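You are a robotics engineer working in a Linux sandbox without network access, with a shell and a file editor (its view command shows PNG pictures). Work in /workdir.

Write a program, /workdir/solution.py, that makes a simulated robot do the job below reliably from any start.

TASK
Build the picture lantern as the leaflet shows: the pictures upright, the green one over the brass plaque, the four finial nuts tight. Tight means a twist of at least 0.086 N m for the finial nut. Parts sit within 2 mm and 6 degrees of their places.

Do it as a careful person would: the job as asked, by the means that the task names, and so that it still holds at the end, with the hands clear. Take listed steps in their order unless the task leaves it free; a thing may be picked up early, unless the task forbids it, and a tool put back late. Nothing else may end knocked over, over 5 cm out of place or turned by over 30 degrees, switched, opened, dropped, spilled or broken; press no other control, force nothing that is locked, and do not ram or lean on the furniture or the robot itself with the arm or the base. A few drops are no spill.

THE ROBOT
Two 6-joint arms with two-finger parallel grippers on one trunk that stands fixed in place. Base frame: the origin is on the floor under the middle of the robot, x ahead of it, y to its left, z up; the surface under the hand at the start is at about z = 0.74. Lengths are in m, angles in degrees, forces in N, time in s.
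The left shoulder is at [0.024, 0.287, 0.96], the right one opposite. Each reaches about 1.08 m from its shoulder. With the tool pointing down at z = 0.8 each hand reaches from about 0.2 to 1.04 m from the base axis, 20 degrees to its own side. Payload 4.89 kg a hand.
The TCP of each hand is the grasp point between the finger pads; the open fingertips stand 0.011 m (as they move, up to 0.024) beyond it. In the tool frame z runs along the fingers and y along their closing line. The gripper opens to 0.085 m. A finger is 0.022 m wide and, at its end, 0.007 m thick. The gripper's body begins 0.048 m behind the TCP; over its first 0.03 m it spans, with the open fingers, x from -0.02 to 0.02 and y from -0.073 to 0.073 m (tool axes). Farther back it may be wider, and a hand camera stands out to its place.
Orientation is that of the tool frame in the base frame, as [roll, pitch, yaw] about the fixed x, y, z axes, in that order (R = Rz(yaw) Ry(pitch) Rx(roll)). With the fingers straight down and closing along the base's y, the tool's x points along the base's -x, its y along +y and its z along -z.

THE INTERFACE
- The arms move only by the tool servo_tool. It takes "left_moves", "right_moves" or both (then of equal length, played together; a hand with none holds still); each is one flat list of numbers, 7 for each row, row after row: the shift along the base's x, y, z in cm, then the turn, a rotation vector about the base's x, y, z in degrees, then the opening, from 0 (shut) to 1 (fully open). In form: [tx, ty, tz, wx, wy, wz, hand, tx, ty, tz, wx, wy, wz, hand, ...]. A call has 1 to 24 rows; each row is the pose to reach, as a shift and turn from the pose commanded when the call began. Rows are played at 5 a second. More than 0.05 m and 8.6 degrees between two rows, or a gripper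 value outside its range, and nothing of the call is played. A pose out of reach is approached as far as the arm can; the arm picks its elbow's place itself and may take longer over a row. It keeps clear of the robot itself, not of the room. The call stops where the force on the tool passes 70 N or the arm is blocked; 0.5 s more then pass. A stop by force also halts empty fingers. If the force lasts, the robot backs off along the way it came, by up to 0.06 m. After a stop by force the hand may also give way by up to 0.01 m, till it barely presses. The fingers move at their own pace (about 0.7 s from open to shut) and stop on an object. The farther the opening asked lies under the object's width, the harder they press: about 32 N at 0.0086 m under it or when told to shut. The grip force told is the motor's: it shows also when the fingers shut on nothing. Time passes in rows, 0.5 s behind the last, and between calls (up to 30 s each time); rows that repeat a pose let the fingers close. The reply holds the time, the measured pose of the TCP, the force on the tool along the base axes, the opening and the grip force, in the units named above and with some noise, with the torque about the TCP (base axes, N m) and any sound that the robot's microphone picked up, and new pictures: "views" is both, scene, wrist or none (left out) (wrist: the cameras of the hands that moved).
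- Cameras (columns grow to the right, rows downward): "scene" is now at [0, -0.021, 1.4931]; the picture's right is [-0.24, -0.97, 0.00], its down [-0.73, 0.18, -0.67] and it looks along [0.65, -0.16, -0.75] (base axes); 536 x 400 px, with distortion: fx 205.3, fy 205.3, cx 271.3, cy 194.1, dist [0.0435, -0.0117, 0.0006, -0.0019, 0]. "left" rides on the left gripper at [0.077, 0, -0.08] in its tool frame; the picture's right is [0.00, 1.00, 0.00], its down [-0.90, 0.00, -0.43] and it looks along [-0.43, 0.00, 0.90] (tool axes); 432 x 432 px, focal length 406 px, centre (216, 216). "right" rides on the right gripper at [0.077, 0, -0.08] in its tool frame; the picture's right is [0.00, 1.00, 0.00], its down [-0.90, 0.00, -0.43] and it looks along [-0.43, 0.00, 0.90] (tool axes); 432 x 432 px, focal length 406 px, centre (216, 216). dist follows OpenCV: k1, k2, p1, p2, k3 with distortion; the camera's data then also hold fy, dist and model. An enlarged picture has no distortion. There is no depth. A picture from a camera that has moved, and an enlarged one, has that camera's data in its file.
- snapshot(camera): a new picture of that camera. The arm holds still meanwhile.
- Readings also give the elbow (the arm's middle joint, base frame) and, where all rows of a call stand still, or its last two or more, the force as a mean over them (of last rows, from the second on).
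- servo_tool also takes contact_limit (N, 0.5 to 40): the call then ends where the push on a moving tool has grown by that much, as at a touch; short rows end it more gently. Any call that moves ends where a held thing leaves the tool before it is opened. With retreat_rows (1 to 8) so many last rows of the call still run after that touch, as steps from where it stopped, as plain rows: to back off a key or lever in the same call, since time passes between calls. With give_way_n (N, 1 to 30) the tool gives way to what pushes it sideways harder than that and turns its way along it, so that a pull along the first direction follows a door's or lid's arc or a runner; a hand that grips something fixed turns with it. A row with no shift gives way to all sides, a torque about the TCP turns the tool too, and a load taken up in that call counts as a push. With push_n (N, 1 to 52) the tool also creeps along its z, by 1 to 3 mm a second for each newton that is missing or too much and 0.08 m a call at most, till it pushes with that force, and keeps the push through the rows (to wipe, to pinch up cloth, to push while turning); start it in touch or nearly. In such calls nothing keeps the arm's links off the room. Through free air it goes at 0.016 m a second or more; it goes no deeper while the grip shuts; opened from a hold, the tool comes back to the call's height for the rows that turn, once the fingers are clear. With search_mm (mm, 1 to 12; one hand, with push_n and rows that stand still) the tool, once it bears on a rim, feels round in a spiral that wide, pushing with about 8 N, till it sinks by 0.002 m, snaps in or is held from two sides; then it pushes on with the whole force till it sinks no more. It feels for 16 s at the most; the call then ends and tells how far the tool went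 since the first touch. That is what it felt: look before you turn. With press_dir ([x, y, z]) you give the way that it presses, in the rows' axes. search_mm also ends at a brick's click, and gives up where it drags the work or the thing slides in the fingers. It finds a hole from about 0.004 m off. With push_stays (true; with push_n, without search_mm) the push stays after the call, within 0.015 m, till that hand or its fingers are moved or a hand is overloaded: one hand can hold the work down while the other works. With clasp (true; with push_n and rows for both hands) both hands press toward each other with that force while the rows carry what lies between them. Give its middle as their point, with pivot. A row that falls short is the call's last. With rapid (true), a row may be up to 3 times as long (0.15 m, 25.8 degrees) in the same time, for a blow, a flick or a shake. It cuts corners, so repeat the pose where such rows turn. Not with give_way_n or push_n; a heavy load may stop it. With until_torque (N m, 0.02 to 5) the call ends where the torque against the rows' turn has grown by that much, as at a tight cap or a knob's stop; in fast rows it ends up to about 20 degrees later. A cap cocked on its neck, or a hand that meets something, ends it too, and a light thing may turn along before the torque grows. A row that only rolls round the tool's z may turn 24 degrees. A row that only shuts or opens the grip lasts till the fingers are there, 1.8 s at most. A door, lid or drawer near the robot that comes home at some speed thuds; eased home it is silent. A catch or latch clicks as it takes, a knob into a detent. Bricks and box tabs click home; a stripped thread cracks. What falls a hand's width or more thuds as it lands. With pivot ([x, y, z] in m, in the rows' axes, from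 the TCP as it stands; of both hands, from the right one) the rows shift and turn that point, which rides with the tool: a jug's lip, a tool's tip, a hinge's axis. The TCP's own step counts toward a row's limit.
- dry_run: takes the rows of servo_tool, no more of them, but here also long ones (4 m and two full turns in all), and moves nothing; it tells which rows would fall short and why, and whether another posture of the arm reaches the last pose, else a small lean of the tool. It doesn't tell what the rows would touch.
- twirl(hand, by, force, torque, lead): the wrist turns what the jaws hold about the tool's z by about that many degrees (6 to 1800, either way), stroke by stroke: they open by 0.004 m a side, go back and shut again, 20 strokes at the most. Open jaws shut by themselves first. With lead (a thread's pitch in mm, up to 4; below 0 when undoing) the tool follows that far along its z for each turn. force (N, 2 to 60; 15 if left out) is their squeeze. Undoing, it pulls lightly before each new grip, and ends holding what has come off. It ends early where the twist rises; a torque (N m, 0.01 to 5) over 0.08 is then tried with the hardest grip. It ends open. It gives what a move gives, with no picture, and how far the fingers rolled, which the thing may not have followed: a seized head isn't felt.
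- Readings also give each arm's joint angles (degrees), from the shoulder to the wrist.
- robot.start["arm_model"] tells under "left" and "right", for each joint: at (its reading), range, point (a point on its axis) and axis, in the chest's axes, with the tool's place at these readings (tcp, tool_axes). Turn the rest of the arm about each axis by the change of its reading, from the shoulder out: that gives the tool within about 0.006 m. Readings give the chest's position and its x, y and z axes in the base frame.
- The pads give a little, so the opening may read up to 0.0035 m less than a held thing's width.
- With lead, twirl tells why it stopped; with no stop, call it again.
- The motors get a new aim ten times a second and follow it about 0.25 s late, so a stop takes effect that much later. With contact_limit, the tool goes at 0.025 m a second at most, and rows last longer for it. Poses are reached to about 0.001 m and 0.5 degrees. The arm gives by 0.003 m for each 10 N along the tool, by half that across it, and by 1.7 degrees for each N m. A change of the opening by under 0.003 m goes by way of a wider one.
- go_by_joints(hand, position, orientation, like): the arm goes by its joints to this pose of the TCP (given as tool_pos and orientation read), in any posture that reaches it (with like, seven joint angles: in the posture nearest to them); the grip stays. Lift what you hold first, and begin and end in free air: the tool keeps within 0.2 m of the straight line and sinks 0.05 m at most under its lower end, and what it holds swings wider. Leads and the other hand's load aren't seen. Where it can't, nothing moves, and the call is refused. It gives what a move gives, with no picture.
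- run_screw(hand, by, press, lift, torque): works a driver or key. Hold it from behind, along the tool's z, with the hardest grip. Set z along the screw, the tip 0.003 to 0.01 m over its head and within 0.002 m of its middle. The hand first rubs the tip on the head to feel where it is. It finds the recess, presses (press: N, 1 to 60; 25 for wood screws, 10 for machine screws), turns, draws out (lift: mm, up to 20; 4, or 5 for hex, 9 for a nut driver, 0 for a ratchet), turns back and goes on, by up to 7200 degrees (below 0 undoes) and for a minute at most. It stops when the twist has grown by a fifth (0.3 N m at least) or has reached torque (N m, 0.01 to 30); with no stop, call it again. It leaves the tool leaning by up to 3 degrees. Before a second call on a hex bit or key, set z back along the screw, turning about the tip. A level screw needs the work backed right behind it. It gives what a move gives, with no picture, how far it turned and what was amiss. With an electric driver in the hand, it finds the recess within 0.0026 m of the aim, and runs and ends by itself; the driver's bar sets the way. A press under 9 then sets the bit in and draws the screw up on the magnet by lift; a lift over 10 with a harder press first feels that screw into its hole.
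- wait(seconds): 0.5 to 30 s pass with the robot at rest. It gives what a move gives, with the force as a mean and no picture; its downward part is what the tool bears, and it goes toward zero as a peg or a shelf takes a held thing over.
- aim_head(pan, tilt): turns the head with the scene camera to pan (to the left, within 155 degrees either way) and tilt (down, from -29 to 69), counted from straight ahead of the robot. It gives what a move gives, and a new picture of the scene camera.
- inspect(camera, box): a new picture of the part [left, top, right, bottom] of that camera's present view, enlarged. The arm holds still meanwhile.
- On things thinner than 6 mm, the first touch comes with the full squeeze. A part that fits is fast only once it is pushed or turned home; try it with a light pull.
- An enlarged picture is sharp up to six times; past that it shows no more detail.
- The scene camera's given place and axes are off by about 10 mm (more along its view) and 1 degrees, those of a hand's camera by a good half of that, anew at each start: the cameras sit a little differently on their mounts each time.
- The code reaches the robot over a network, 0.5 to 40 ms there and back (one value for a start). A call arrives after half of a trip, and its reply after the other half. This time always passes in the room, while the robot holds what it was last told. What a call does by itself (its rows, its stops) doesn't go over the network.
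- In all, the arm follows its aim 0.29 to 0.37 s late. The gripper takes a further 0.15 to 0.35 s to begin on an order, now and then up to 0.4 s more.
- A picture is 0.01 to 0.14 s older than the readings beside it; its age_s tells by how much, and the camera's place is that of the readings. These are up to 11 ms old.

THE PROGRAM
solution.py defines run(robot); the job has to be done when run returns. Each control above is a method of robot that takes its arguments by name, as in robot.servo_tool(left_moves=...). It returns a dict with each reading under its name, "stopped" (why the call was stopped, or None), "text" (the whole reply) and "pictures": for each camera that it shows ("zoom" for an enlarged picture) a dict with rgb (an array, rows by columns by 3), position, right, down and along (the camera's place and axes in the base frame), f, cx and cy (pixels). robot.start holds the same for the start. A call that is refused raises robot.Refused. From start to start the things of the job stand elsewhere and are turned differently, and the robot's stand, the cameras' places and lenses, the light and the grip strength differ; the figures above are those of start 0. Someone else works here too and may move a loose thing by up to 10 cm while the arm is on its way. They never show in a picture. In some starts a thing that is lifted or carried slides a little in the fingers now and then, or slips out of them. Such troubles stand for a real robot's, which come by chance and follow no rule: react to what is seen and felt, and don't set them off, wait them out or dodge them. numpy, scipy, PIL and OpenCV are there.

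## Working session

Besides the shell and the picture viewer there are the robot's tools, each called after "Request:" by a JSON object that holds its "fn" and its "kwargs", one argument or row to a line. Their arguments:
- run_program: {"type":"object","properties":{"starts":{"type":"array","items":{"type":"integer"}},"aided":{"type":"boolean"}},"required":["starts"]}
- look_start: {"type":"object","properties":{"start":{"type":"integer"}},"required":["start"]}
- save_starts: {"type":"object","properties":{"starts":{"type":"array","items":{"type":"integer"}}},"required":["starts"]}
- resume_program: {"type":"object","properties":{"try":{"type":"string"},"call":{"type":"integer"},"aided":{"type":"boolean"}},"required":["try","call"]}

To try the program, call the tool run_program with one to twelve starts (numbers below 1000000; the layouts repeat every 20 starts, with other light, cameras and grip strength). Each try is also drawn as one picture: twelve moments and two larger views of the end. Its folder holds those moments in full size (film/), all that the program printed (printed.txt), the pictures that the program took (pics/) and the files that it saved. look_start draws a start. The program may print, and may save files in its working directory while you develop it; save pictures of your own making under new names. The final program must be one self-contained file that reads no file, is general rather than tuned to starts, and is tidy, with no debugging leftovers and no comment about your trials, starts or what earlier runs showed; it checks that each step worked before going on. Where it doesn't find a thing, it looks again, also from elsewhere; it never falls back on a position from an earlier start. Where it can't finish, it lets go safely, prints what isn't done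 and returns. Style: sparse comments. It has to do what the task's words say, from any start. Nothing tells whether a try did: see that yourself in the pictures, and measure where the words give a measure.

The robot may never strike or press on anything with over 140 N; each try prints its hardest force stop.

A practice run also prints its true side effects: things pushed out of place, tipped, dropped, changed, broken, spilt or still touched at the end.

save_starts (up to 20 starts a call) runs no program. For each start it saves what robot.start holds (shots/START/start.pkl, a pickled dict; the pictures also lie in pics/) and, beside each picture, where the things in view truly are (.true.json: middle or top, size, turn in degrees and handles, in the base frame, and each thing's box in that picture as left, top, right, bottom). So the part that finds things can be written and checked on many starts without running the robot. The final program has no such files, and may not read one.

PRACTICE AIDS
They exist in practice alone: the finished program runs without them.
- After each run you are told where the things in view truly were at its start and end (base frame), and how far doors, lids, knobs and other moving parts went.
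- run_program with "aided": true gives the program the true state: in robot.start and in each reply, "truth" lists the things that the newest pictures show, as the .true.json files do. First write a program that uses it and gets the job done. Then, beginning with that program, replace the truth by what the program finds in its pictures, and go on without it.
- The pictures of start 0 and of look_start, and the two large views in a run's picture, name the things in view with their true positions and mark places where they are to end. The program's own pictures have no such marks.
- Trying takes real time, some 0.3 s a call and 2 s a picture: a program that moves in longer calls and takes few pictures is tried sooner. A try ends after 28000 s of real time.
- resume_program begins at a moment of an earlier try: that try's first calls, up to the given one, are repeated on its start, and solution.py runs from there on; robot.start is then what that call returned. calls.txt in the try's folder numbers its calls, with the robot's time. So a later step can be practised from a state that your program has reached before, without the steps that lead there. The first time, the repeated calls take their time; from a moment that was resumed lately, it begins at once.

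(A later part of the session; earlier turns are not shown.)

```bash
cd /workdir; ls; ls runs | tail -30; wc -l dev/*.py
```

```text
dev
pics
runs
shots
solution.py
start0
tmp
020_start113
020_start114
020_start115
020_start116
020_start117
020_start118
020_start119
020_start121
020_start124
021_start123
021_start125
021_start126
021_start127
021_start128
021_start129
021_start130
021_start131
022_start132
022_start133
022_start134
022_start135
023_start135
024_start136
024_start137
024_start138
024_start139
025_start140
025_start141
025_start142
025_start143
    14 dev/build.py
    57 dev/devtools.py
    68 dev/e_drop.py
    26 dev/e_fault.py
    21 dev/e_slip.py
     6 dev/e_stop.py
    38 dev/lib.py
    44 dev/meas.py
    91 dev/measure1.py
    42 dev/measure2.py
    65 dev/measure3.py
    38 dev/measure4.py
    28 dev/measure5.py
    39 dev/mlib.py
   268 dev/p1_geom.py
   220 dev/p2_view.py
   238 dev/p3_find.py
   163 dev/p4_arm.py
   846 dev/p5_job.py
    11 dev/sheet.py
    22 dev/t1.py
    21 dev/x1.py
   189 dev/x2.py
  2555 total
```

```bash
cd /workdir; for s in 140 141 142 143; do echo == $s; d=$(ls -d runs/025_start$s); grep -E '!!|twirl:|placed' $d/log.txt | cut -c1-220 | tail -40; done
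```

```text
== 140
!! not seated 0.004084574883369441
!! not seated 0.003428635346046538
!! not seated 0.0037162687599801014
!! not seated 0.00315642473192157
!! LOST blue panel call 377
   placed [0.   0.58 0.01] mm [-0.13  0.19  0.07] deg 0.96 105
!! sits badly
   placed [ 0.   -0.23  0.32] mm [ 0.13  0.09 -0.1 ] deg 0.99 91
   placed [-0.   -0.01  0.45] mm [-0.47 -0.02  0.2 ] deg 0.98 97
   placed [-0.1  -0.56  0.17] mm [-0.03 -0.09  0.14] deg 0.98 82
   placed [-0.    0.44 -0.12] mm [ 0.   -0.01 -0.15] deg 0.92 119
!! sits badly
   placed [-0.   -0.18 -0.43] mm [-0.18  0.19 -0.1 ] deg 0.99 97
   placed [ 0.5   0.37 -0.44] mm [0.22 0.09 0.07] deg 0.69 715
!! sits badly
   placed [ 0.28 -0.18 -0.5 ] mm [0.02 0.11 0.11] deg 0.76 705
   [615] twirl: fingers rolled: 1050.0 | strokes: 7
   [616] twirl: fingers rolled: 900.0 | strokes: 6
   [617] twirl: fingers rolled: 200.0 | strokes: 4 | stopped: the twist at the wrist rose to the torque asked for
   placed [-0.18  0.09 -0.12] mm [0.21 0.12 0.02] deg 0.94 40
!! sits badly
   [629] twirl: fingers rolled: -880.0 | strokes: 6
   [630] twirl: fingers rolled: -900.0 | strokes: 6
   [631] twirl: fingers rolled: -540.0 | strokes: 4 | stopped: it has come off its thread and is still held
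   [644] twirl: fingers rolled: 1040.0 | strokes: 7
   [645] twirl: fingers rolled: 900.0 | strokes: 6
   [646] twirl: fingers rolled: 226.0 | strokes: 4 | stopped: the twist at the wrist rose to the torque asked for
   placed [-0.14  0.14  0.02] mm [ 0.   -0.17  0.32] deg 0.86 61
   [689] twirl: fingers rolled: 1040.0 | strokes: 7
   [690] twirl: fingers rolled: 910.0 | strokes: 6
   [691] twirl: fingers rolled: 226.0 | strokes: 4 | stopped: the twist at the wrist rose to the torque asked for
   placed [-0.09  0.12 -0.11] mm [-0.01 -0.13  0.11] deg 0.87 41
   [723] twirl: fingers rolled: 1080.0 | strokes: 7
   [724] twirl: fingers rolled: 900.0 | strokes: 6
   [725] twirl: fingers rolled: 181.0 | strokes: 4 | stopped: the twist at the wrist rose to the torque asked for
   placed [-0.05 -0.   -0.4 ] mm [ 0.2   0.41 -0.26] deg 0.86 65
   [760] twirl: fingers rolled: 1090.0 | strokes: 7
   [761] twirl: fingers rolled: 900.0 | strokes: 6
   [762] twirl: fingers rolled: 181.0 | strokes: 4 | stopped: the twist at the wrist rose to the torque asked for
   placed [-0.19  0.25 -0.05] mm [-0.07  0.27  0.15] deg 0.95 69
== 141
!! sits badly
   placed [ 0.26 -0.35 -0.08] mm [ 0.02 -0.13 -0.56] deg 0.78 589
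   placed [ 0.48 -0.29 -0.19] mm [-0.07 -0.2   0.63] deg 0.86 476
   placed [-0.51 -0.17 -0.15] mm [-0.01  0.09 -1.22] deg 0.82 469
   placed [0.   0.29 0.14] mm [ 0.2  -0.06 -0.12] deg 0.97 116
!! sits badly
   placed [0.   0.26 0.31] mm [-0.11  0.04  0.22] deg 1.0 65
   placed [0.24 0.18 0.32] mm [-0.41  0.05 -0.05] deg 0.99 96
   placed [ 0.   -0.63  0.04] mm [-0.07 -0.19  0.77] deg 0.99 124
   placed [-0.   -0.22 -0.08] mm [ 0.05 -0.2  -0.33] deg 0.92 116
!! sits badly
   placed [ 0.66 -0.25  0.53] mm [-0.47  0.1  -0.04] deg 0.95 110
   placed [0.36 0.25 0.45] mm [-0.03 -0.1   0.14] deg 0.77 701
!! sits badly
   placed [-0.06 -0.04  0.39] mm [ 0.01 -0.06 -0.63] deg 0.78 729
   [516] twirl: fingers rolled: 1030.0 | strokes: 7
   [517] twirl: fingers rolled: 900.0 | strokes: 6
   [518] twirl: fingers rolled: 254.0 | strokes: 4 | stopped: the twist at the wrist rose to the torque asked for
   placed [0.03 0.25 0.19] mm [ 0.42 -0.44 -0.21] deg 0.84 63
!! sits badly
   [532] twirl: fingers rolled: -860.0 | strokes: 6
   [533] twirl: fingers rolled: -900.0 | strokes: 6
   [534] twirl: fingers rolled: -540.0 | strokes: 4 | stopped: it has come off its thread and is still held
   [545] twirl: fingers rolled: 1090.0 | strokes: 7
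   [546] twirl: fingers rolled: 900.0 | strokes: 6
   [547] twirl: fingers rolled: 181.0 | strokes: 4 | stopped: the twist at the wrist rose to the torque asked for
   placed [-0.16  0.27 -0.26] mm [-0.12 -0.04 -0.06] deg 0.75 26
   [586] twirl: fingers rolled: 1030.0 | strokes: 7
   [587] twirl: fingers rolled: 900.0 | strokes: 6
   [588] twirl: fingers rolled: 228.0 | strokes: 4 | stopped: the twist at the wrist rose to the torque asked for
   placed [-0.06 -0.55 -0.15] mm [ 0.05  0.05 -0.28] deg 0.92 63
!! LOST nut call 599
   [660] twirl: fingers rolled: 1040.0 | strokes: 7
   [661] twirl: fingers rolled: 900.0 | strokes: 6
   [662] twirl: fingers rolled: 228.0 | strokes: 4 | stopped: the twist at the wrist rose to the torque asked for
   placed [-0.08 -0.13  0.26] mm [-0.06  0.37  0.06] deg 0.93 64
   [688] twirl: fingers rolled: 1040.0 | strokes: 7
   [689] twirl: fingers rolled: 900.0 | strokes: 6
   [690] twirl: fingers rolled: 228.0 | strokes: 4 | stopped: the twist at the wrist rose to the torque asked for
   placed [-0.   -0.01 -0.24] mm [ 0.11 -0.11  0.06] deg 0.87 61
== 142
   placed [-0.49 -0.46 -0.47] mm [-0.32  0.07  0.02] deg 0.72 385
   placed [-0.65  0.18  0.5 ] mm [0.46 0.11 1.32] deg 0.7 585
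   placed [ 0.01 -0.82  0.17] mm [-0.08 -0.23  0.24] deg 0.94 137
!! sits badly
   placed [ 0.36 -0.8   0.2 ] mm [-0.03 -0.19  0.28] deg 0.95 136
   placed [ 0.   -0.09  0.11] mm [ 0.    0.   -0.05] deg 0.93 77
   placed [0.   0.87 0.25] mm [ 0.43 -0.   -0.06] deg 0.95 142
   placed [-0.    0.36  0.1 ] mm [-0.09  0.01 -0.11] deg 0.74 108
!! sits badly
   placed [0.   0.16 0.09] mm [ 0.03  0.01 -0.36] deg 0.73 107
   placed [-0.43  0.3   0.11] mm [-0.08  0.17  0.19] deg 0.67 729
!! sits badly
   placed [0.39 0.25 1.51] mm [-1.67 -0.26  0.19] deg 0.61 732
   [539] twirl: fingers rolled: 1030.0 | strokes: 7
   [540] twirl: fingers rolled: 900.0 | strokes: 6
   [541] twirl: fingers rolled: 107.0 | strokes: 3 | stopped: the twist at the wrist rose to the torque asked for
   placed [-0.08  0.26 -0.4 ] mm [-0.08  0.58 -0.12] deg 0.8 53
!! sits badly
!! travel left None [ 3.54  1.87 -1.44] mm [ 0.37 -0.66  1.31] deg to [851.22  10.3  981.27] mm [ 179.53    0.35 -177.58] deg call 547
!! travel left None [4.11 3.07 1.77] mm [-0.13 -0.45 -0.18] deg to [851.22  10.3  981.27] mm [ 179.53    0.35 -177.58] deg call 549
!! travel left None [7.05 2.   0.24] mm [ 0.37 -0.05  0.32] deg to [851.22  10.3  981.27] mm [ 179.53    0.35 -177.58] deg call 551
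   [557] twirl: fingers rolled: -850.0 | strokes: 6
   [558] twirl: fingers rolled: -720.0 | strokes: 5
   [559] twirl: fingers rolled: -540.0 | strokes: 4 | stopped: it has come off its thread and is still held
   [570] twirl: fingers rolled: 1030.0 | strokes: 7
   [571] twirl: fingers rolled: 900.0 | strokes: 6
   [572] twirl: fingers rolled: 37.0 | strokes: 2 | stopped: the twist at the wrist rose to the torque asked for
   placed [0.06 0.16 0.66] mm [-0.07  0.2   0.23] deg 0.83 69
   [608] twirl: fingers rolled: 1030.0 | strokes: 7
   [609] twirl: fingers rolled: 900.0 | strokes: 6
   [610] twirl: fingers rolled: 225.0 | strokes: 4 | stopped: the twist at the wrist rose to the torque asked for
   placed [-0.    0.09  0.1 ] mm [ 0.25 -0.08  0.36] deg 0.7 58
   [640] twirl: fingers rolled: 1030.0 | strokes: 7
   [641] twirl: fingers rolled: 900.0 | strokes: 6
   [642] twirl: fingers rolled: 250.0 | strokes: 4 | stopped: the twist at the wrist rose to the torque asked for
   placed [-0.06 -0.34 -0.35] mm [-0.49  0.31  0.23] deg 0.83 61
   [665] twirl: fingers rolled: 990.0 | strokes: 7
   [666] twirl: fingers rolled: 900.0 | strokes: 6
   [667] twirl: fingers rolled: 276.0 | strokes: 4 | stopped: the twist at the wrist rose to the torque asked for
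   placed [-0.09 -0.1  -0.25] mm [-0.03  0.18  0.02] deg 0.93 66
== 143
!! sits badly
   placed [-0.02  0.51 -0.03] mm [0.02 0.01 0.83] deg 0.85 605
   placed [ 0.29 -0.08 -0.4 ] mm [-0.09  0.02 -1.26] deg 0.77 419
   placed [ 0.1   0.56 -0.22] mm [-0.02 -0.02  0.29] deg 0.8 586
   placed [ 0.   -0.    0.06] mm [ 0.12 -0.1  -0.37] deg 0.93 134
!! sits badly
   placed [-0.   -0.13  0.06] mm [-0.39  0.15 -0.15] deg 0.98 98
   placed [-0.56  0.46  0.08] mm [0.1  0.26 0.24] deg 0.97 117
   placed [ 0.    0.02 -0.04] mm [-0.2   0.01 -0.32] deg 0.99 129
   placed [ 0.    0.2  -0.12] mm [-0.21 -0.26  0.37] deg 0.98 124
!! sits badly
   placed [-0.09 -0.39 -0.04] mm [ 0.1   0.52 -0.75] deg 0.99 80
   placed [ 0.22 -0.27 -0.21] mm [ 0.17 -0.12 -0.06] deg 0.71 722
!! sits badly
   placed [ 0.3  -0.48 -0.59] mm [ 0.2   0.   -0.04] deg 0.7 715
   [496] twirl: fingers rolled: 1020.0 | strokes: 7
   [497] twirl: fingers rolled: 900.0 | strokes: 6
   [498] twirl: fingers rolled: 251.0 | strokes: 4 | stopped: the twist at the wrist rose to the torque asked for
   placed [-0.02  0.18 -0.18] mm [ 0.39 -0.32 -0.1 ] deg 0.88 68
!! sits badly
   [512] twirl: fingers rolled: -850.0 | strokes: 6
   [513] twirl: fingers rolled: -900.0 | strokes: 6
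   [514] twirl: fingers rolled: -540.0 | strokes: 4 | stopped: it has come off its thread and is still held
   [531] twirl: fingers rolled: 1070.0 | strokes: 7
   [532] twirl: fingers rolled: 900.0 | strokes: 6
   [533] twirl: fingers rolled: 200.0 | strokes: 4 | stopped: the twist at the wrist rose to the torque asked for
   placed [-0.04  0.07 -0.35] mm [ 0.02 -0.52 -0.39] deg 0.88 63
!! LOST nut call 544
   [590] twirl: fingers rolled: 1080.0 | strokes: 7
   [591] twirl: fingers rolled: 900.0 | strokes: 6
   [592] twirl: fingers rolled: 181.0 | strokes: 4 | stopped: the twist at the wrist rose to the torque asked for
   placed [0.05 0.35 0.01] mm [0.09 0.14 0.11] deg 0.95 72
   [622] twirl: fingers rolled: 1070.0 | strokes: 7
   [623] twirl: fingers rolled: 900.0 | strokes: 6
   [624] twirl: fingers rolled: 200.0 | strokes: 4 | stopped: the twist at the wrist rose to the torque asked for
   placed [ 0.09  0.42 -0.15] mm [-0.2   0.22 -0.12] deg 0.86 62
   [645] twirl: fingers rolled: 1070.0 | strokes: 7
   [646] twirl: fingers rolled: 900.0 | strokes: 6
   [647] twirl: fingers rolled: 200.0 | strokes: 4 | stopped: the twist at the wrist rose to the torque asked for
   placed [-0.02  0.22 -0.35] mm [-0.1  -0.07  0.05] deg 0.75 40
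```

```bash
cd /workdir; sed -n 1,430p dev/p5_job.py
```

```text
# ---------------------------------------------------------------- the job

# Width between the fingers, TCP above the part's foot and height at which it meets the lantern (mm);
# the turn after which it looks the same (degrees, 0 if round); how exactly it has to be aimed (mm).
Kind = namedtuple('Kind', 'width grip entry period aim')
KINDS = {
    'light': Kind(37.8, 29, DECK, 0, 0.4),
    'tube': Kind(46, 56, WELL_FLOOR + 17.2, 0, 0.5),
    'post': Kind(17.9, 84, ROD_TOP, 90, 0.35),
    'panel': Kind(PANEL_THICKNESS, 87, EAVES, 180, 0.2),
    'roof': Kind(18, 41, ROD_TOP, 90, 0.35),
    'nut': Kind(17.8, 27, ROD_TOP, 0, 0.35),
}

# The leaflet's steps, in the frame of the base, whose plaque faces -y.
STEPS = [
    [Thing('light', 'white', shift(z=WELL_FLOOR * MM))],
    [Thing('tube', 'cream', shift(z=DECK * MM))],
    [Thing('post', 'brown', shift(*rod * MM, POCKET_FLOOR * MM)) for rod in RODS],
    *[[Thing('panel', colour, turn('z', side) @ shift(0, -40 * MM, DECK * MM))]
      for colour, side in (('blue', -90), ('orange', 180), ('yellow', 90), ('green', 0))],
    [Thing('roof', 'brown', shift(z=EAVES * MM))],
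    [Thing('nut', 'brass', shift(*rod * MM, ROOF_TOP * MM)) for rod in RODS],
]
PLAQUE = np.array([[x, -58, z] for x in np.linspace(-18, 18, 13) for z in (11, 14, 17)]) * MM
TABLE, SEATED = 0.74, 0.0016
NUT_TORQUE, NUT_RESTS = 0.13, 0.0065
MEETING = (0.45, 0, 0.27)

# Camera places over an arm's own side of the table (x, y, lean), and views of the base (heading, lean, distance).
PARKED = (0.36, 0.48, -20)
TOURS = [((0.41, 0.40, -14), (0.41, 0.13, -14), (0.66, 0.15, -20), (0.68, 0.42, -20)),
         (PARKED, (0.36, 0.20, -20), (0.56, 0.06, 0), (0.60, 0.30, 0), (0.64, 0.48, -10))]
CALIBRATION_VIEWS = ((0, 0, 0.34), (-45, 20, 0.42), (-85, 0, 0.28), (-40, -20, 0.24), (40, -20, 0.24), (95, 0, 0.28), (50, 20, 0.42))
DETOURS = sorted(product(range(-90, 91, 15), range(-20, 31, 10), (0, 0.04, 0.08)),
                 key=lambda detour: np.linalg.norm(np.divide(detour, (15, 8, 0.03))))

# A seat is given in the base's frame; a plan without a goal only sets the part down there.
Plan = namedtuple('Plan', 'cost arm part goal hold seat')


class Lost(Exception):
    """A thing is not where it was thought to be."""


class Trouble(Exception):
    """The job cannot go on."""


def around(shape, T, margin):
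    corners = apply(T, shape.corners)
    return np.vstack([corners + step * margin for step in np.vstack([np.eye(3), -np.eye(3)])])


def hand_of(arm, body=False):
    return [(finger_shape(arm.width / MM), arm.tool)] + [(HAND_BODY, arm.tool)] * body


def clearance(tool, opening, points):
    local = apply(inv(tool), points)
    local = local[np.hypot(local[:, 0], local[:, 1]) < 0.13]
    return min(shape.distance(local).min() for shape in (finger_shape(opening), HAND_BODY)) if len(local) else 0.05


def cheapest(plans):
    return min(plans, key=lambda plan: plan.cost, default=None)


def top_hold(kind, yaw, lean=0, higher=0):
    return pointing((0, 0, (KINDS[kind].grip + higher - 15) * MM), yaw, lean) @ shift(z=-0.015)


def width_in(kind, hold):
    return PANEL_WIDTH if kind == 'panel' and abs(hold[0, 1]) > 0.5 else KINDS[kind].width


@lru_cache
def side_holds(kind):
    """Holds across a fallen part, each with a cost and whether it leaves the part's top free for the other hand."""
    shape, holds = SHAPES[kind], []
    _, half, length = shape.corners.max(0) / MM
    width = width_in(kind, pointing(0, 90))
    heights = np.arange(-4, length - 8, 12.5)
    for yaw, lean, side, height, depth in product((90, 270), range(45, 136, 15), (1, -1), heights, (half - 0.6, 3, 7)):
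        hold = pointing((0, 0, height * MM), yaw, side * lean) @ shift(z=(depth - fingertip(width)) * MM)
        hand = apply(hold, np.vstack([finger_shape(width).frame, HAND_BODY.frame]))
        free = min(clearance(top_hold(kind, k, higher=6 * (kind == 'nut')), KINDS[kind].width + 14, hand) for k in (0, 180))
        if clearance(hold, width + 4, shape.frame) > 0.001:
            passable = free > 0.0012 and 50 < lean < 110 and height < 0.56 * length
            cost = abs(height - length / 2) / 20 + max(0, 7 - depth) / 3 + (max(0, 0.008 - free) * 300 if passable else 15)
            holds.append((hold, cost, passable))
    return holds


class Job:
    def __init__(self, robot):
        self.robot = robot  #dbg
        self.arms = left, right = Arm(robot, 'left'), Arm(robot, 'right')
        left.other, right.other = right, left
        self.table = TABLE
        self.base = None
        self.things = []
        self.built = []
        self.tried = []

    def wanted(self):
        return [goal for step in STEPS for goal in step if goal not in self.built]

    def parts(self, goal):
        return [thing for thing in self.things if str(thing) == str(goal)]

    def on_lantern(self, part):
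        return np.abs(apply(inv(self.base), part.middle)[:2]).max() < 0.056 and part.middle[2] < self.table + 0.16

    def lantern(self):
        """The base and what is built on it, as one shape."""
        shape = Shape().add(SHAPES['base'], np.eye(4))
        for goal in self.built:
            shape.add(goal.shape, goal.T)
        return shape

    def surroundings(self, skip=None):
        return [(thing.shape, thing.T) for thing in self.things if thing is not skip]

    def assembly(self):
        return [Thing('base', 'brown', self.base)] + [Thing(goal.kind, goal.colour, self.base @ goal.T) for goal in self.built]

    def obstacles(self, skip=None):
        return np.vstack([apply(thing.T, thing.shape.frame) for thing in self.things + self.assembly() if thing is not skip])

    # ------------------------------------------------------------ getting about

    def cruising_height(self):
        return self.table + (0.162 if any(goal.kind == 'roof' for goal in self.built) else 0.137)

    def clear_of_leaflet(self, tools):
        sheets = [apply(thing.T, thing.shape.frame) for thing in self.things if thing.kind == 'leaflet']
        return all(clearance(tool, 60, points) > 0.02 for points in sheets for tool in tools)

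    def route(self, start, target, hang):
        """Up, across and down, so that what hangs below the TCP passes over everything."""
        if np.linalg.norm((start - target)[:2, 3]) < 0.004 and gap(start, target)[1] < 3:
            return [target]
        for z in self.cruising_height() + hang + np.array([0, 0.05, 0.1, 0.15]):
            ends = [shift(z=max(z - T[2, 3], 0)) @ T for T in (start, target)]
            if self.clear_of_leaflet([shift(z=-down) @ T for T in between(*ends, np.linspace(0.1, 0.9, 9)) for down in (0, hang - 0.024)]):
                break
        return [end for end, T in zip(ends, (start, target)) if z > T[2, 3] + 0.002] + [target]

    def travel(self, arm, target, polite=True, **options):
        """Takes the hand to the target; an empty other hand gets out of its way."""
        other, parked = arm.other, self.overlook(arm.other, *PARKED)
        hang = max(arm.hang(arm.aim), arm.hang(target))
        for attempt in range(3):
            corners = self.route(arm.aim, target, hang)
            sweep = [T for a, b in zip([arm.aim] + corners, corners) for T in between(a, b, np.linspace(0.2, 1, 5))]
            if polite and not other.load and gap(other.aim, parked)[0] > 0.02 and any(map(arm.crowds, sweep)):
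                log('   make way', other.name)
                self.travel(other, parked, polite=False)
            if arm.go(*corners, **options):
                return True
            log('!! travel', arm.name, arm.stopped, fmt(inv(target) @ arm.tool), 'to', fmt(target), 'call', self.robot.n)
            if arm.stopped:
                break
            if attempt < 2 and arm.aim[2, 3] > self.cruising_height() + hang - 0.02:
                arm.go(pose(0.05 * unit((arm.shoulder - arm.aim[:3, 3]) * (1, 1, 0))) @ arm.aim, **options)
        return False

    def overlook(self, arm, x, y, lean):
        tool = pointing((0, 0, 0), 0, lean)
        return pose((x, arm.side * y, self.table + 0.5) - (tool @ CAMERA)[:3, 3]) @ tool

    def station(self, arm, place=PARKED):
        """Brings the camera to a place high over the table."""
        arm.opening = FULL_OPENING
        self.travel(arm, self.overlook(arm, *place))

    def face(self, arm, point, distance, yaw, lean, busy=None):
        """Points the camera from as near to that direction as reach, room and the other arm's busy poses allow."""
        for more_yaw, more_lean, farther in DETOURS:
            place = looking(point, distance + farther, yaw + more_yaw, lean + more_lean)
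            if (place[2, 3] > self.cruising_height() + 0.02 and arm.spare_reach(place) > 0.012
                    and not arm.crowds(place, busy) and self.clear_of_leaflet([place])):
                if more_yaw or more_lean or farther: log('   face', arm.name, yaw, lean, '+', more_yaw, more_lean, farther)  #dbg
                if gap(arm.aim, place)[0] > 0.02:
                    self.travel(arm, place)
                return
        log('!! no viewpoint')
        self.station(arm)

    def watch(self, arm, work):
        """Brings the idle hand's camera to the lantern's side, clear of the other hand's work at that pose."""
        arm.opening = FULL_OPENING
        self.face(arm, apply(self.base, (0, 0, 0.1)), 0.47, -arm.side * 62, 30, [work, shift(z=0.12) @ work])

    def settle(self, arm, target, tip, tolerance, across=None):
        """The arm moves in steps of a millimetre, so the approach is repeated until the tip arrives well."""
        goal = apply(target, tip)
        arm.anchor(target)
        misses = []  #dbg
        for _ in range(14):
            miss = goal - apply(arm.tool, tip)
            off = np.linalg.norm(miss[:2])
            misses.append(round(float(off * 1000), 2))  #dbg
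            if (off if across is None else max(abs(miss @ across), off / 3)) < tolerance:
                break
            place = pose(arm.tool[:3, 3] + miss, target[:3, :3])
            arm.play([pose(np.full(3, k * MM)) @ place for k in (1, 2, 1, 0, 0)], give_way_n=8)
        log('   settle', misses, 'miss', miss * 1000, 'angle', round(gap(target, arm.tool)[1], 2))

    def lower(self, arm, z, step):
        """Lets the hand down to that height; False at a touch."""
        if z > arm.aim[2, 3] - 0.0005:
            return True
        return arm.play(path(arm.aim, shift(z=z - arm.aim[2, 3]) @ arm.aim, step, ease=False), contact_limit=6, give_way_n=2)

    def touch_down(self, arm, z):
        """Lowers the hand until it meets something; True if that is near the height z."""
        return self.lower(arm, z + 0.012, 0.004) and not self.lower(arm, z - 0.008, 0.001)

    def rise(self, arm, height, way=UP):
        arm.play(path(arm.aim, pose(height * way) @ arm.aim, 0.006, ease=False), give_way_n=3)

    def withdraw(self):
        for arm in sorted(self.arms, key=lambda arm: arm.side * arm.tool[1, 3]):
            self.station(arm)

    # ------------------------------------------------------------ finding out where things are

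    def tour(self, stops):
        views = []
        self.withdraw()
        for arm in self.arms:
            for stop in stops:
                self.station(arm, stop)
                views.append(arm.look())
                keep('survey', views[-1])
            self.station(arm)
        return views

    def find_lantern(self, survey, depth=0.5):
        """Depth is how far (mm) the views may be wrong about heights."""
        shape = self.lantern()
        guesses = survey.guesses(SHAPES['base'].filling[:80], ring_round(shape), 'any' if self.built else 'brown', 4)
        turns = (0, 90, 180, 270) if len(self.built) > 2 else (0,)
        fits = [survey.confirm(shape, T @ turn('z', k), 'any', freedom(8, 8, depth, 0, 0, 8)) for T in guesses for k in turns]
        if self.base is not None:
            fits.append(survey.confirm(shape, self.base, 'any', freedom(3, 3, depth, 0, 0, 2)))
        fit = best_of(fits)
        log('find lantern', [round(float(f.score), 2) for f in fits])
        if fit.score < 0.4:
            return False
        yaw = yaw_of(fit.T) if self.base is None else yaw_of(self.base) + wrap(yaw_of(fit.T) - yaw_of(self.base), 90)
        self.base = standing((*fit.T[:2, 3], self.table), yaw)
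        survey.take(shape, self.base)
        return True

    def face_plaque(self, views):
        """Turns the base's frame so that the side with most brass is on -y; an unseen side counts as 0.3 brass."""
        sides = [self.base @ turn('z', k) for k in (0, 90, 180, 270)]
        hits, seen = np.zeros((2, 4))
        for view in views:
            masks = colours(view)
            brass = (masks['brass'] | masks['yellow']).astype(np.float32)
            for k, side in enumerate(sides):
                points = apply(side, PLAQUE)
                points = points[in_sight(view, points, self.surroundings() + [(view.fingers, view.tool)])]
                if len(points) and unit(points.mean(0) - view.camera[:3, 3]) @ side[:3, 1] > 0.12:
                    hits[k], seen[k] = hits[k] + view.sample(view.project(points), brass).sum(), seen[k] + len(points)
        shares = (hits + 3) / (seen + 10)
        log('plaque', shares, seen)
        self.base = sides[np.argmax(shares)]
        return np.sort(shares)[:1:-1]

    def find_plaque(self, views):
        for arm in self.arms * 2:
            best, second = self.face_plaque(views)
            if best > max(0.45, 1.5 * second):
                return
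            self.face(arm, apply(self.base, PLAQUE.mean(0)), 0.3, np.clip(wrap(yaw_of(self.base) + 90), -120, 120), 10)
            views = views + [arm.look(around(SHAPES['base'], self.base, 0.004))]
            keep('plaque', views[-1])
            self.station(arm)
        best, second = self.face_plaque(views)
        if best < 2 * second + 0.05:
            raise Trouble('the plaque was not found')

    def calibrate(self, arm):
        """Finds how the hand's camera sits on its mount, from views of the base; gives those views."""
        shape = SHAPES['base']
        marks = np.array([[*rod, z] for rod in RODS for z in (DECK, ROD_TOP)]) * MM
        views, sightings = [], []
        for yaw, lean, distance in CALIBRATION_VIEWS:
            self.face(arm, apply(self.base, (0, 0, 0.055)), distance, -arm.side * yaw, lean)
            view = arm.look(around(shape, self.base, 0.02))
            view.blind = view.footprint(view.fingers, view.tool, 4)
            fit = search([view], shape, self.base, freedom(18, 18, 14, 1, 1, 3))
            keep('calib', view, items=[('base', fit.T)])
            log('calib', arm.name, yaw, round(fit.score, 2), fit.count)
            if fit.score > 0.5:
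                views.append(view)
                sightings.append(view.project(apply(fit.T, marks)))
        self.station(arm)
        if len(views) < 5:
            raise Lost('the base')

        def misses(x):
            for view in views:
                view.mount = arm.mount @ twist(x[:6])
            seen = [view.project(apply(self.base @ twist(x[6:]), marks)) - pixels for view, pixels in zip(views, sightings)]
            return np.r_[np.ravel(seen), x[9:11] * 2000]

        x = least_squares(misses, np.zeros(12), loss='soft_l1', x_scale=0.01).x
        misses(x)
        fit = refine(views, shape, self.base @ twist(x[6:]), freedom(5, 5, 5, 0.1, 0.1, 2), reaches=(3, 2, 2, 2), calibrate=True)
        log('mount', arm.name, fmt(views[0].mount), 'base', fmt(fit.T), round(fit.score, 2))
        if fit.score < 0.55:
            raise Lost('the base')
        arm.mount, self.table = views[0].mount, fit.T[2, 3]
        self.base = standing(fit.T[:3, 3], yaw_of(fit.T))
        return views

    def calibrate_both(self):
        close, bases = zip(*[(self.calibrate(arm), self.base) for arm in self.arms])
        if gap(*bases)[0] > 0.003:
            raise Lost('the base')
        self.base = standing(np.mean(bases, 0)[:3, 3], yaw_of(self.base))
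        self.table = self.base[2, 3]
        for arm, views in zip(self.arms, close):
            refine(views, SHAPES['base'], self.base, freedom(0, 0, 0, 0, 0, 0.1), calibrate=True)
            arm.mount = views[0].mount
        return sum(close, [])

    def get_ready(self):
        for stops in TOURS * 2:
            views = self.tour(stops)
            self.things = Survey(views, self.table).find_leaflet()
            surveys = (Survey([view for view in views if view.arm is arm], self.table, self.surroundings()) for arm in self.arms)
            if any(self.find_lantern(survey, 14) for survey in surveys):
                with suppress(Lost):
                    close = self.calibrate_both()
                    self.take_stock(views)
                    return self.find_plaque(close)
        raise Trouble('the base was not found')

    def take_stock(self, views):
        for view in views:
            view.mount = view.arm.mount
        survey = Survey(views, self.table)
        wanted = [goal.kind for goal in self.wanted()]
        things = survey.find_leaflet()
        edges = survey.keep_to_table()[:, 1]
        for arm in self.arms:
            arm.side_room = max(arm.side_room, np.max(arm.side * edges) + 0.08)
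        if not self.find_lantern(survey):
            survey.take(self.lantern(), self.base)
        things += survey.find('roof', 'brown', wanted.count('roof'))
        things += survey.find_holder('rack') + survey.find_holder('board')
        for kind, colour in (('tube', 'cream'), ('light', 'white'), ('post', 'brown'), ('nut', 'brass')):
            things += survey.find(kind, colour, wanted.count(kind) - sum(thing.kind == kind for thing in things))
        self.things = things
        report_stock(self)  #dbg

    def survey_rest(self, views, colour):
        """A survey of what is not known yet; it may lie on known things that cannot be taken for it."""
        known = self.things + self.assembly()
        beneath = [thing for thing in known if thing.colour in ('grey', 'brown') and thing.colour != colour]
        survey = Survey(views, self.table, [(thing.shape, thing.T) for thing in known if thing not in beneath], enough=0.25)
        survey.taken += [(thing.shape, thing.T) for thing in beneath]
        return survey

    def examine(self, part):
        """Looks at a doubtful part from three sides; if it is there, in whatever attitude, it joins the known things."""
        arm, shape = min(self.arms, key=lambda arm: np.linalg.norm(arm.shoulder - part.middle)), part.shape
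        views = []
        for yaw, lean in ((-55, 15), (0, -15), (55, 15)):
            self.face(arm, part.middle, 0.3, yaw, lean)
            views.append(arm.look(part.middle + 0.075 * np.vstack([np.eye(3), -np.eye(3)])))
            keep('examine', views[-1], part=(part.kind, part.colour, part.T), known=[(t.kind, t.colour, t.T) for t in self.things], base=self.base, table=self.table, built=[GOALS.index(g) for g in self.built])
        survey = self.survey_rest(views, part.colour)
        loose = freedom(2, 2, 2, 4, 4, 4)
        fit = best_of([survey.fit_fallen(part.kind, part.colour), survey.fit_near(shape, [part.T], part.colour, 2 * loose)])
        fit = survey.fit_near(shape, [fit.T, upended(shape, fit.T)], part.colour, loose)
        log('   examine', part, 'tilt %.0f' % tilt_of(part.T), part.middle, round(part.score, 2), '->', round(fit.score, 2), fmt(fit.T))
        if tilt_of(part.T) < 5:
            lean = {'panel': (2.5, 0), 'post': (1, 1)}.get(part.kind, (0, 0))
            upright = survey.confirm(shape, part.T, part.colour, freedom(5, 5, 0.3, *lean, 4))
            log('      upright', round(upright.score, 2), fmt(upright.T))
            fit = upright if upright.score > max(0.3, fit.score - 0.1) else fit
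        if fit.score > 0.35:
            self.things.append(Thing(part.kind, part.colour, survey.tidy(part.kind, fit.T), fit.score))

    def look_for(self, goals):
        """Looks round, from more places if need be, until a part for these goals is known."""
        goal = goals[0]
        trusted = [part.middle for part in self.parts(goal) if tilt_of(part.T) < 5]
        views = []
        for stops in TOURS:
            views += self.tour(stops)
            self.take_stock(views)
            for part in self.parts(goal):
                if all(np.linalg.norm(part.middle - middle) > 0.006 for middle in trusted):
                    self.things.remove(part)
                    self.examine(part)
            survey = self.survey_rest(views, goal.colour)
            survey.keep_to_table()
            for _ in range(3):
                if len(self.parts(goal)) < len(goals):
                    for part in survey.accept(goal.kind, goal.colour, [survey.fit_fallen(goal.kind, goal.colour)], 1, 0.25):
                        self.examine(part)
            if self.parts(goal):
                return
        if not any(self.review(arm, seat, goal.kind != 'nut') for arm, seat in product(self.arms, goals)):
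            raise Trouble(f'no {goal} was found')

    # ------------------------------------------------------------ choosing how to carry a part

    def room(self, tool, width, obstacles, spread=14):
        lowest = apply(tool, np.vstack([finger_shape(width).corners, HAND_BODY.corners]))[:, 2].min()
        if abs(heading(tool)) > WRIST_RANGE or tilt_of(tool) < 122 or lowest < self.table:
            return 0
        return min(clearance(tool, width + spread, obstacles), clearance(tool, width + 2, obstacles) + 0.003, 8 * (lowest - self.table))

    def price(self, grasp, room, spare):
        """The cost of a grasp with that much room round the hand and reach to spare."""
        failures = sum(distance < 0.008 and angle < 10 for distance, angle in (gap(grasp, T) for T in self.tried))
        return max(0, 0.012 - room) * 500 + max(0, 0.025 - spare) * 300 + (180 - tilt_of(grasp)) / 10 + abs(heading(grasp)) / 200 + 2 * failures
```

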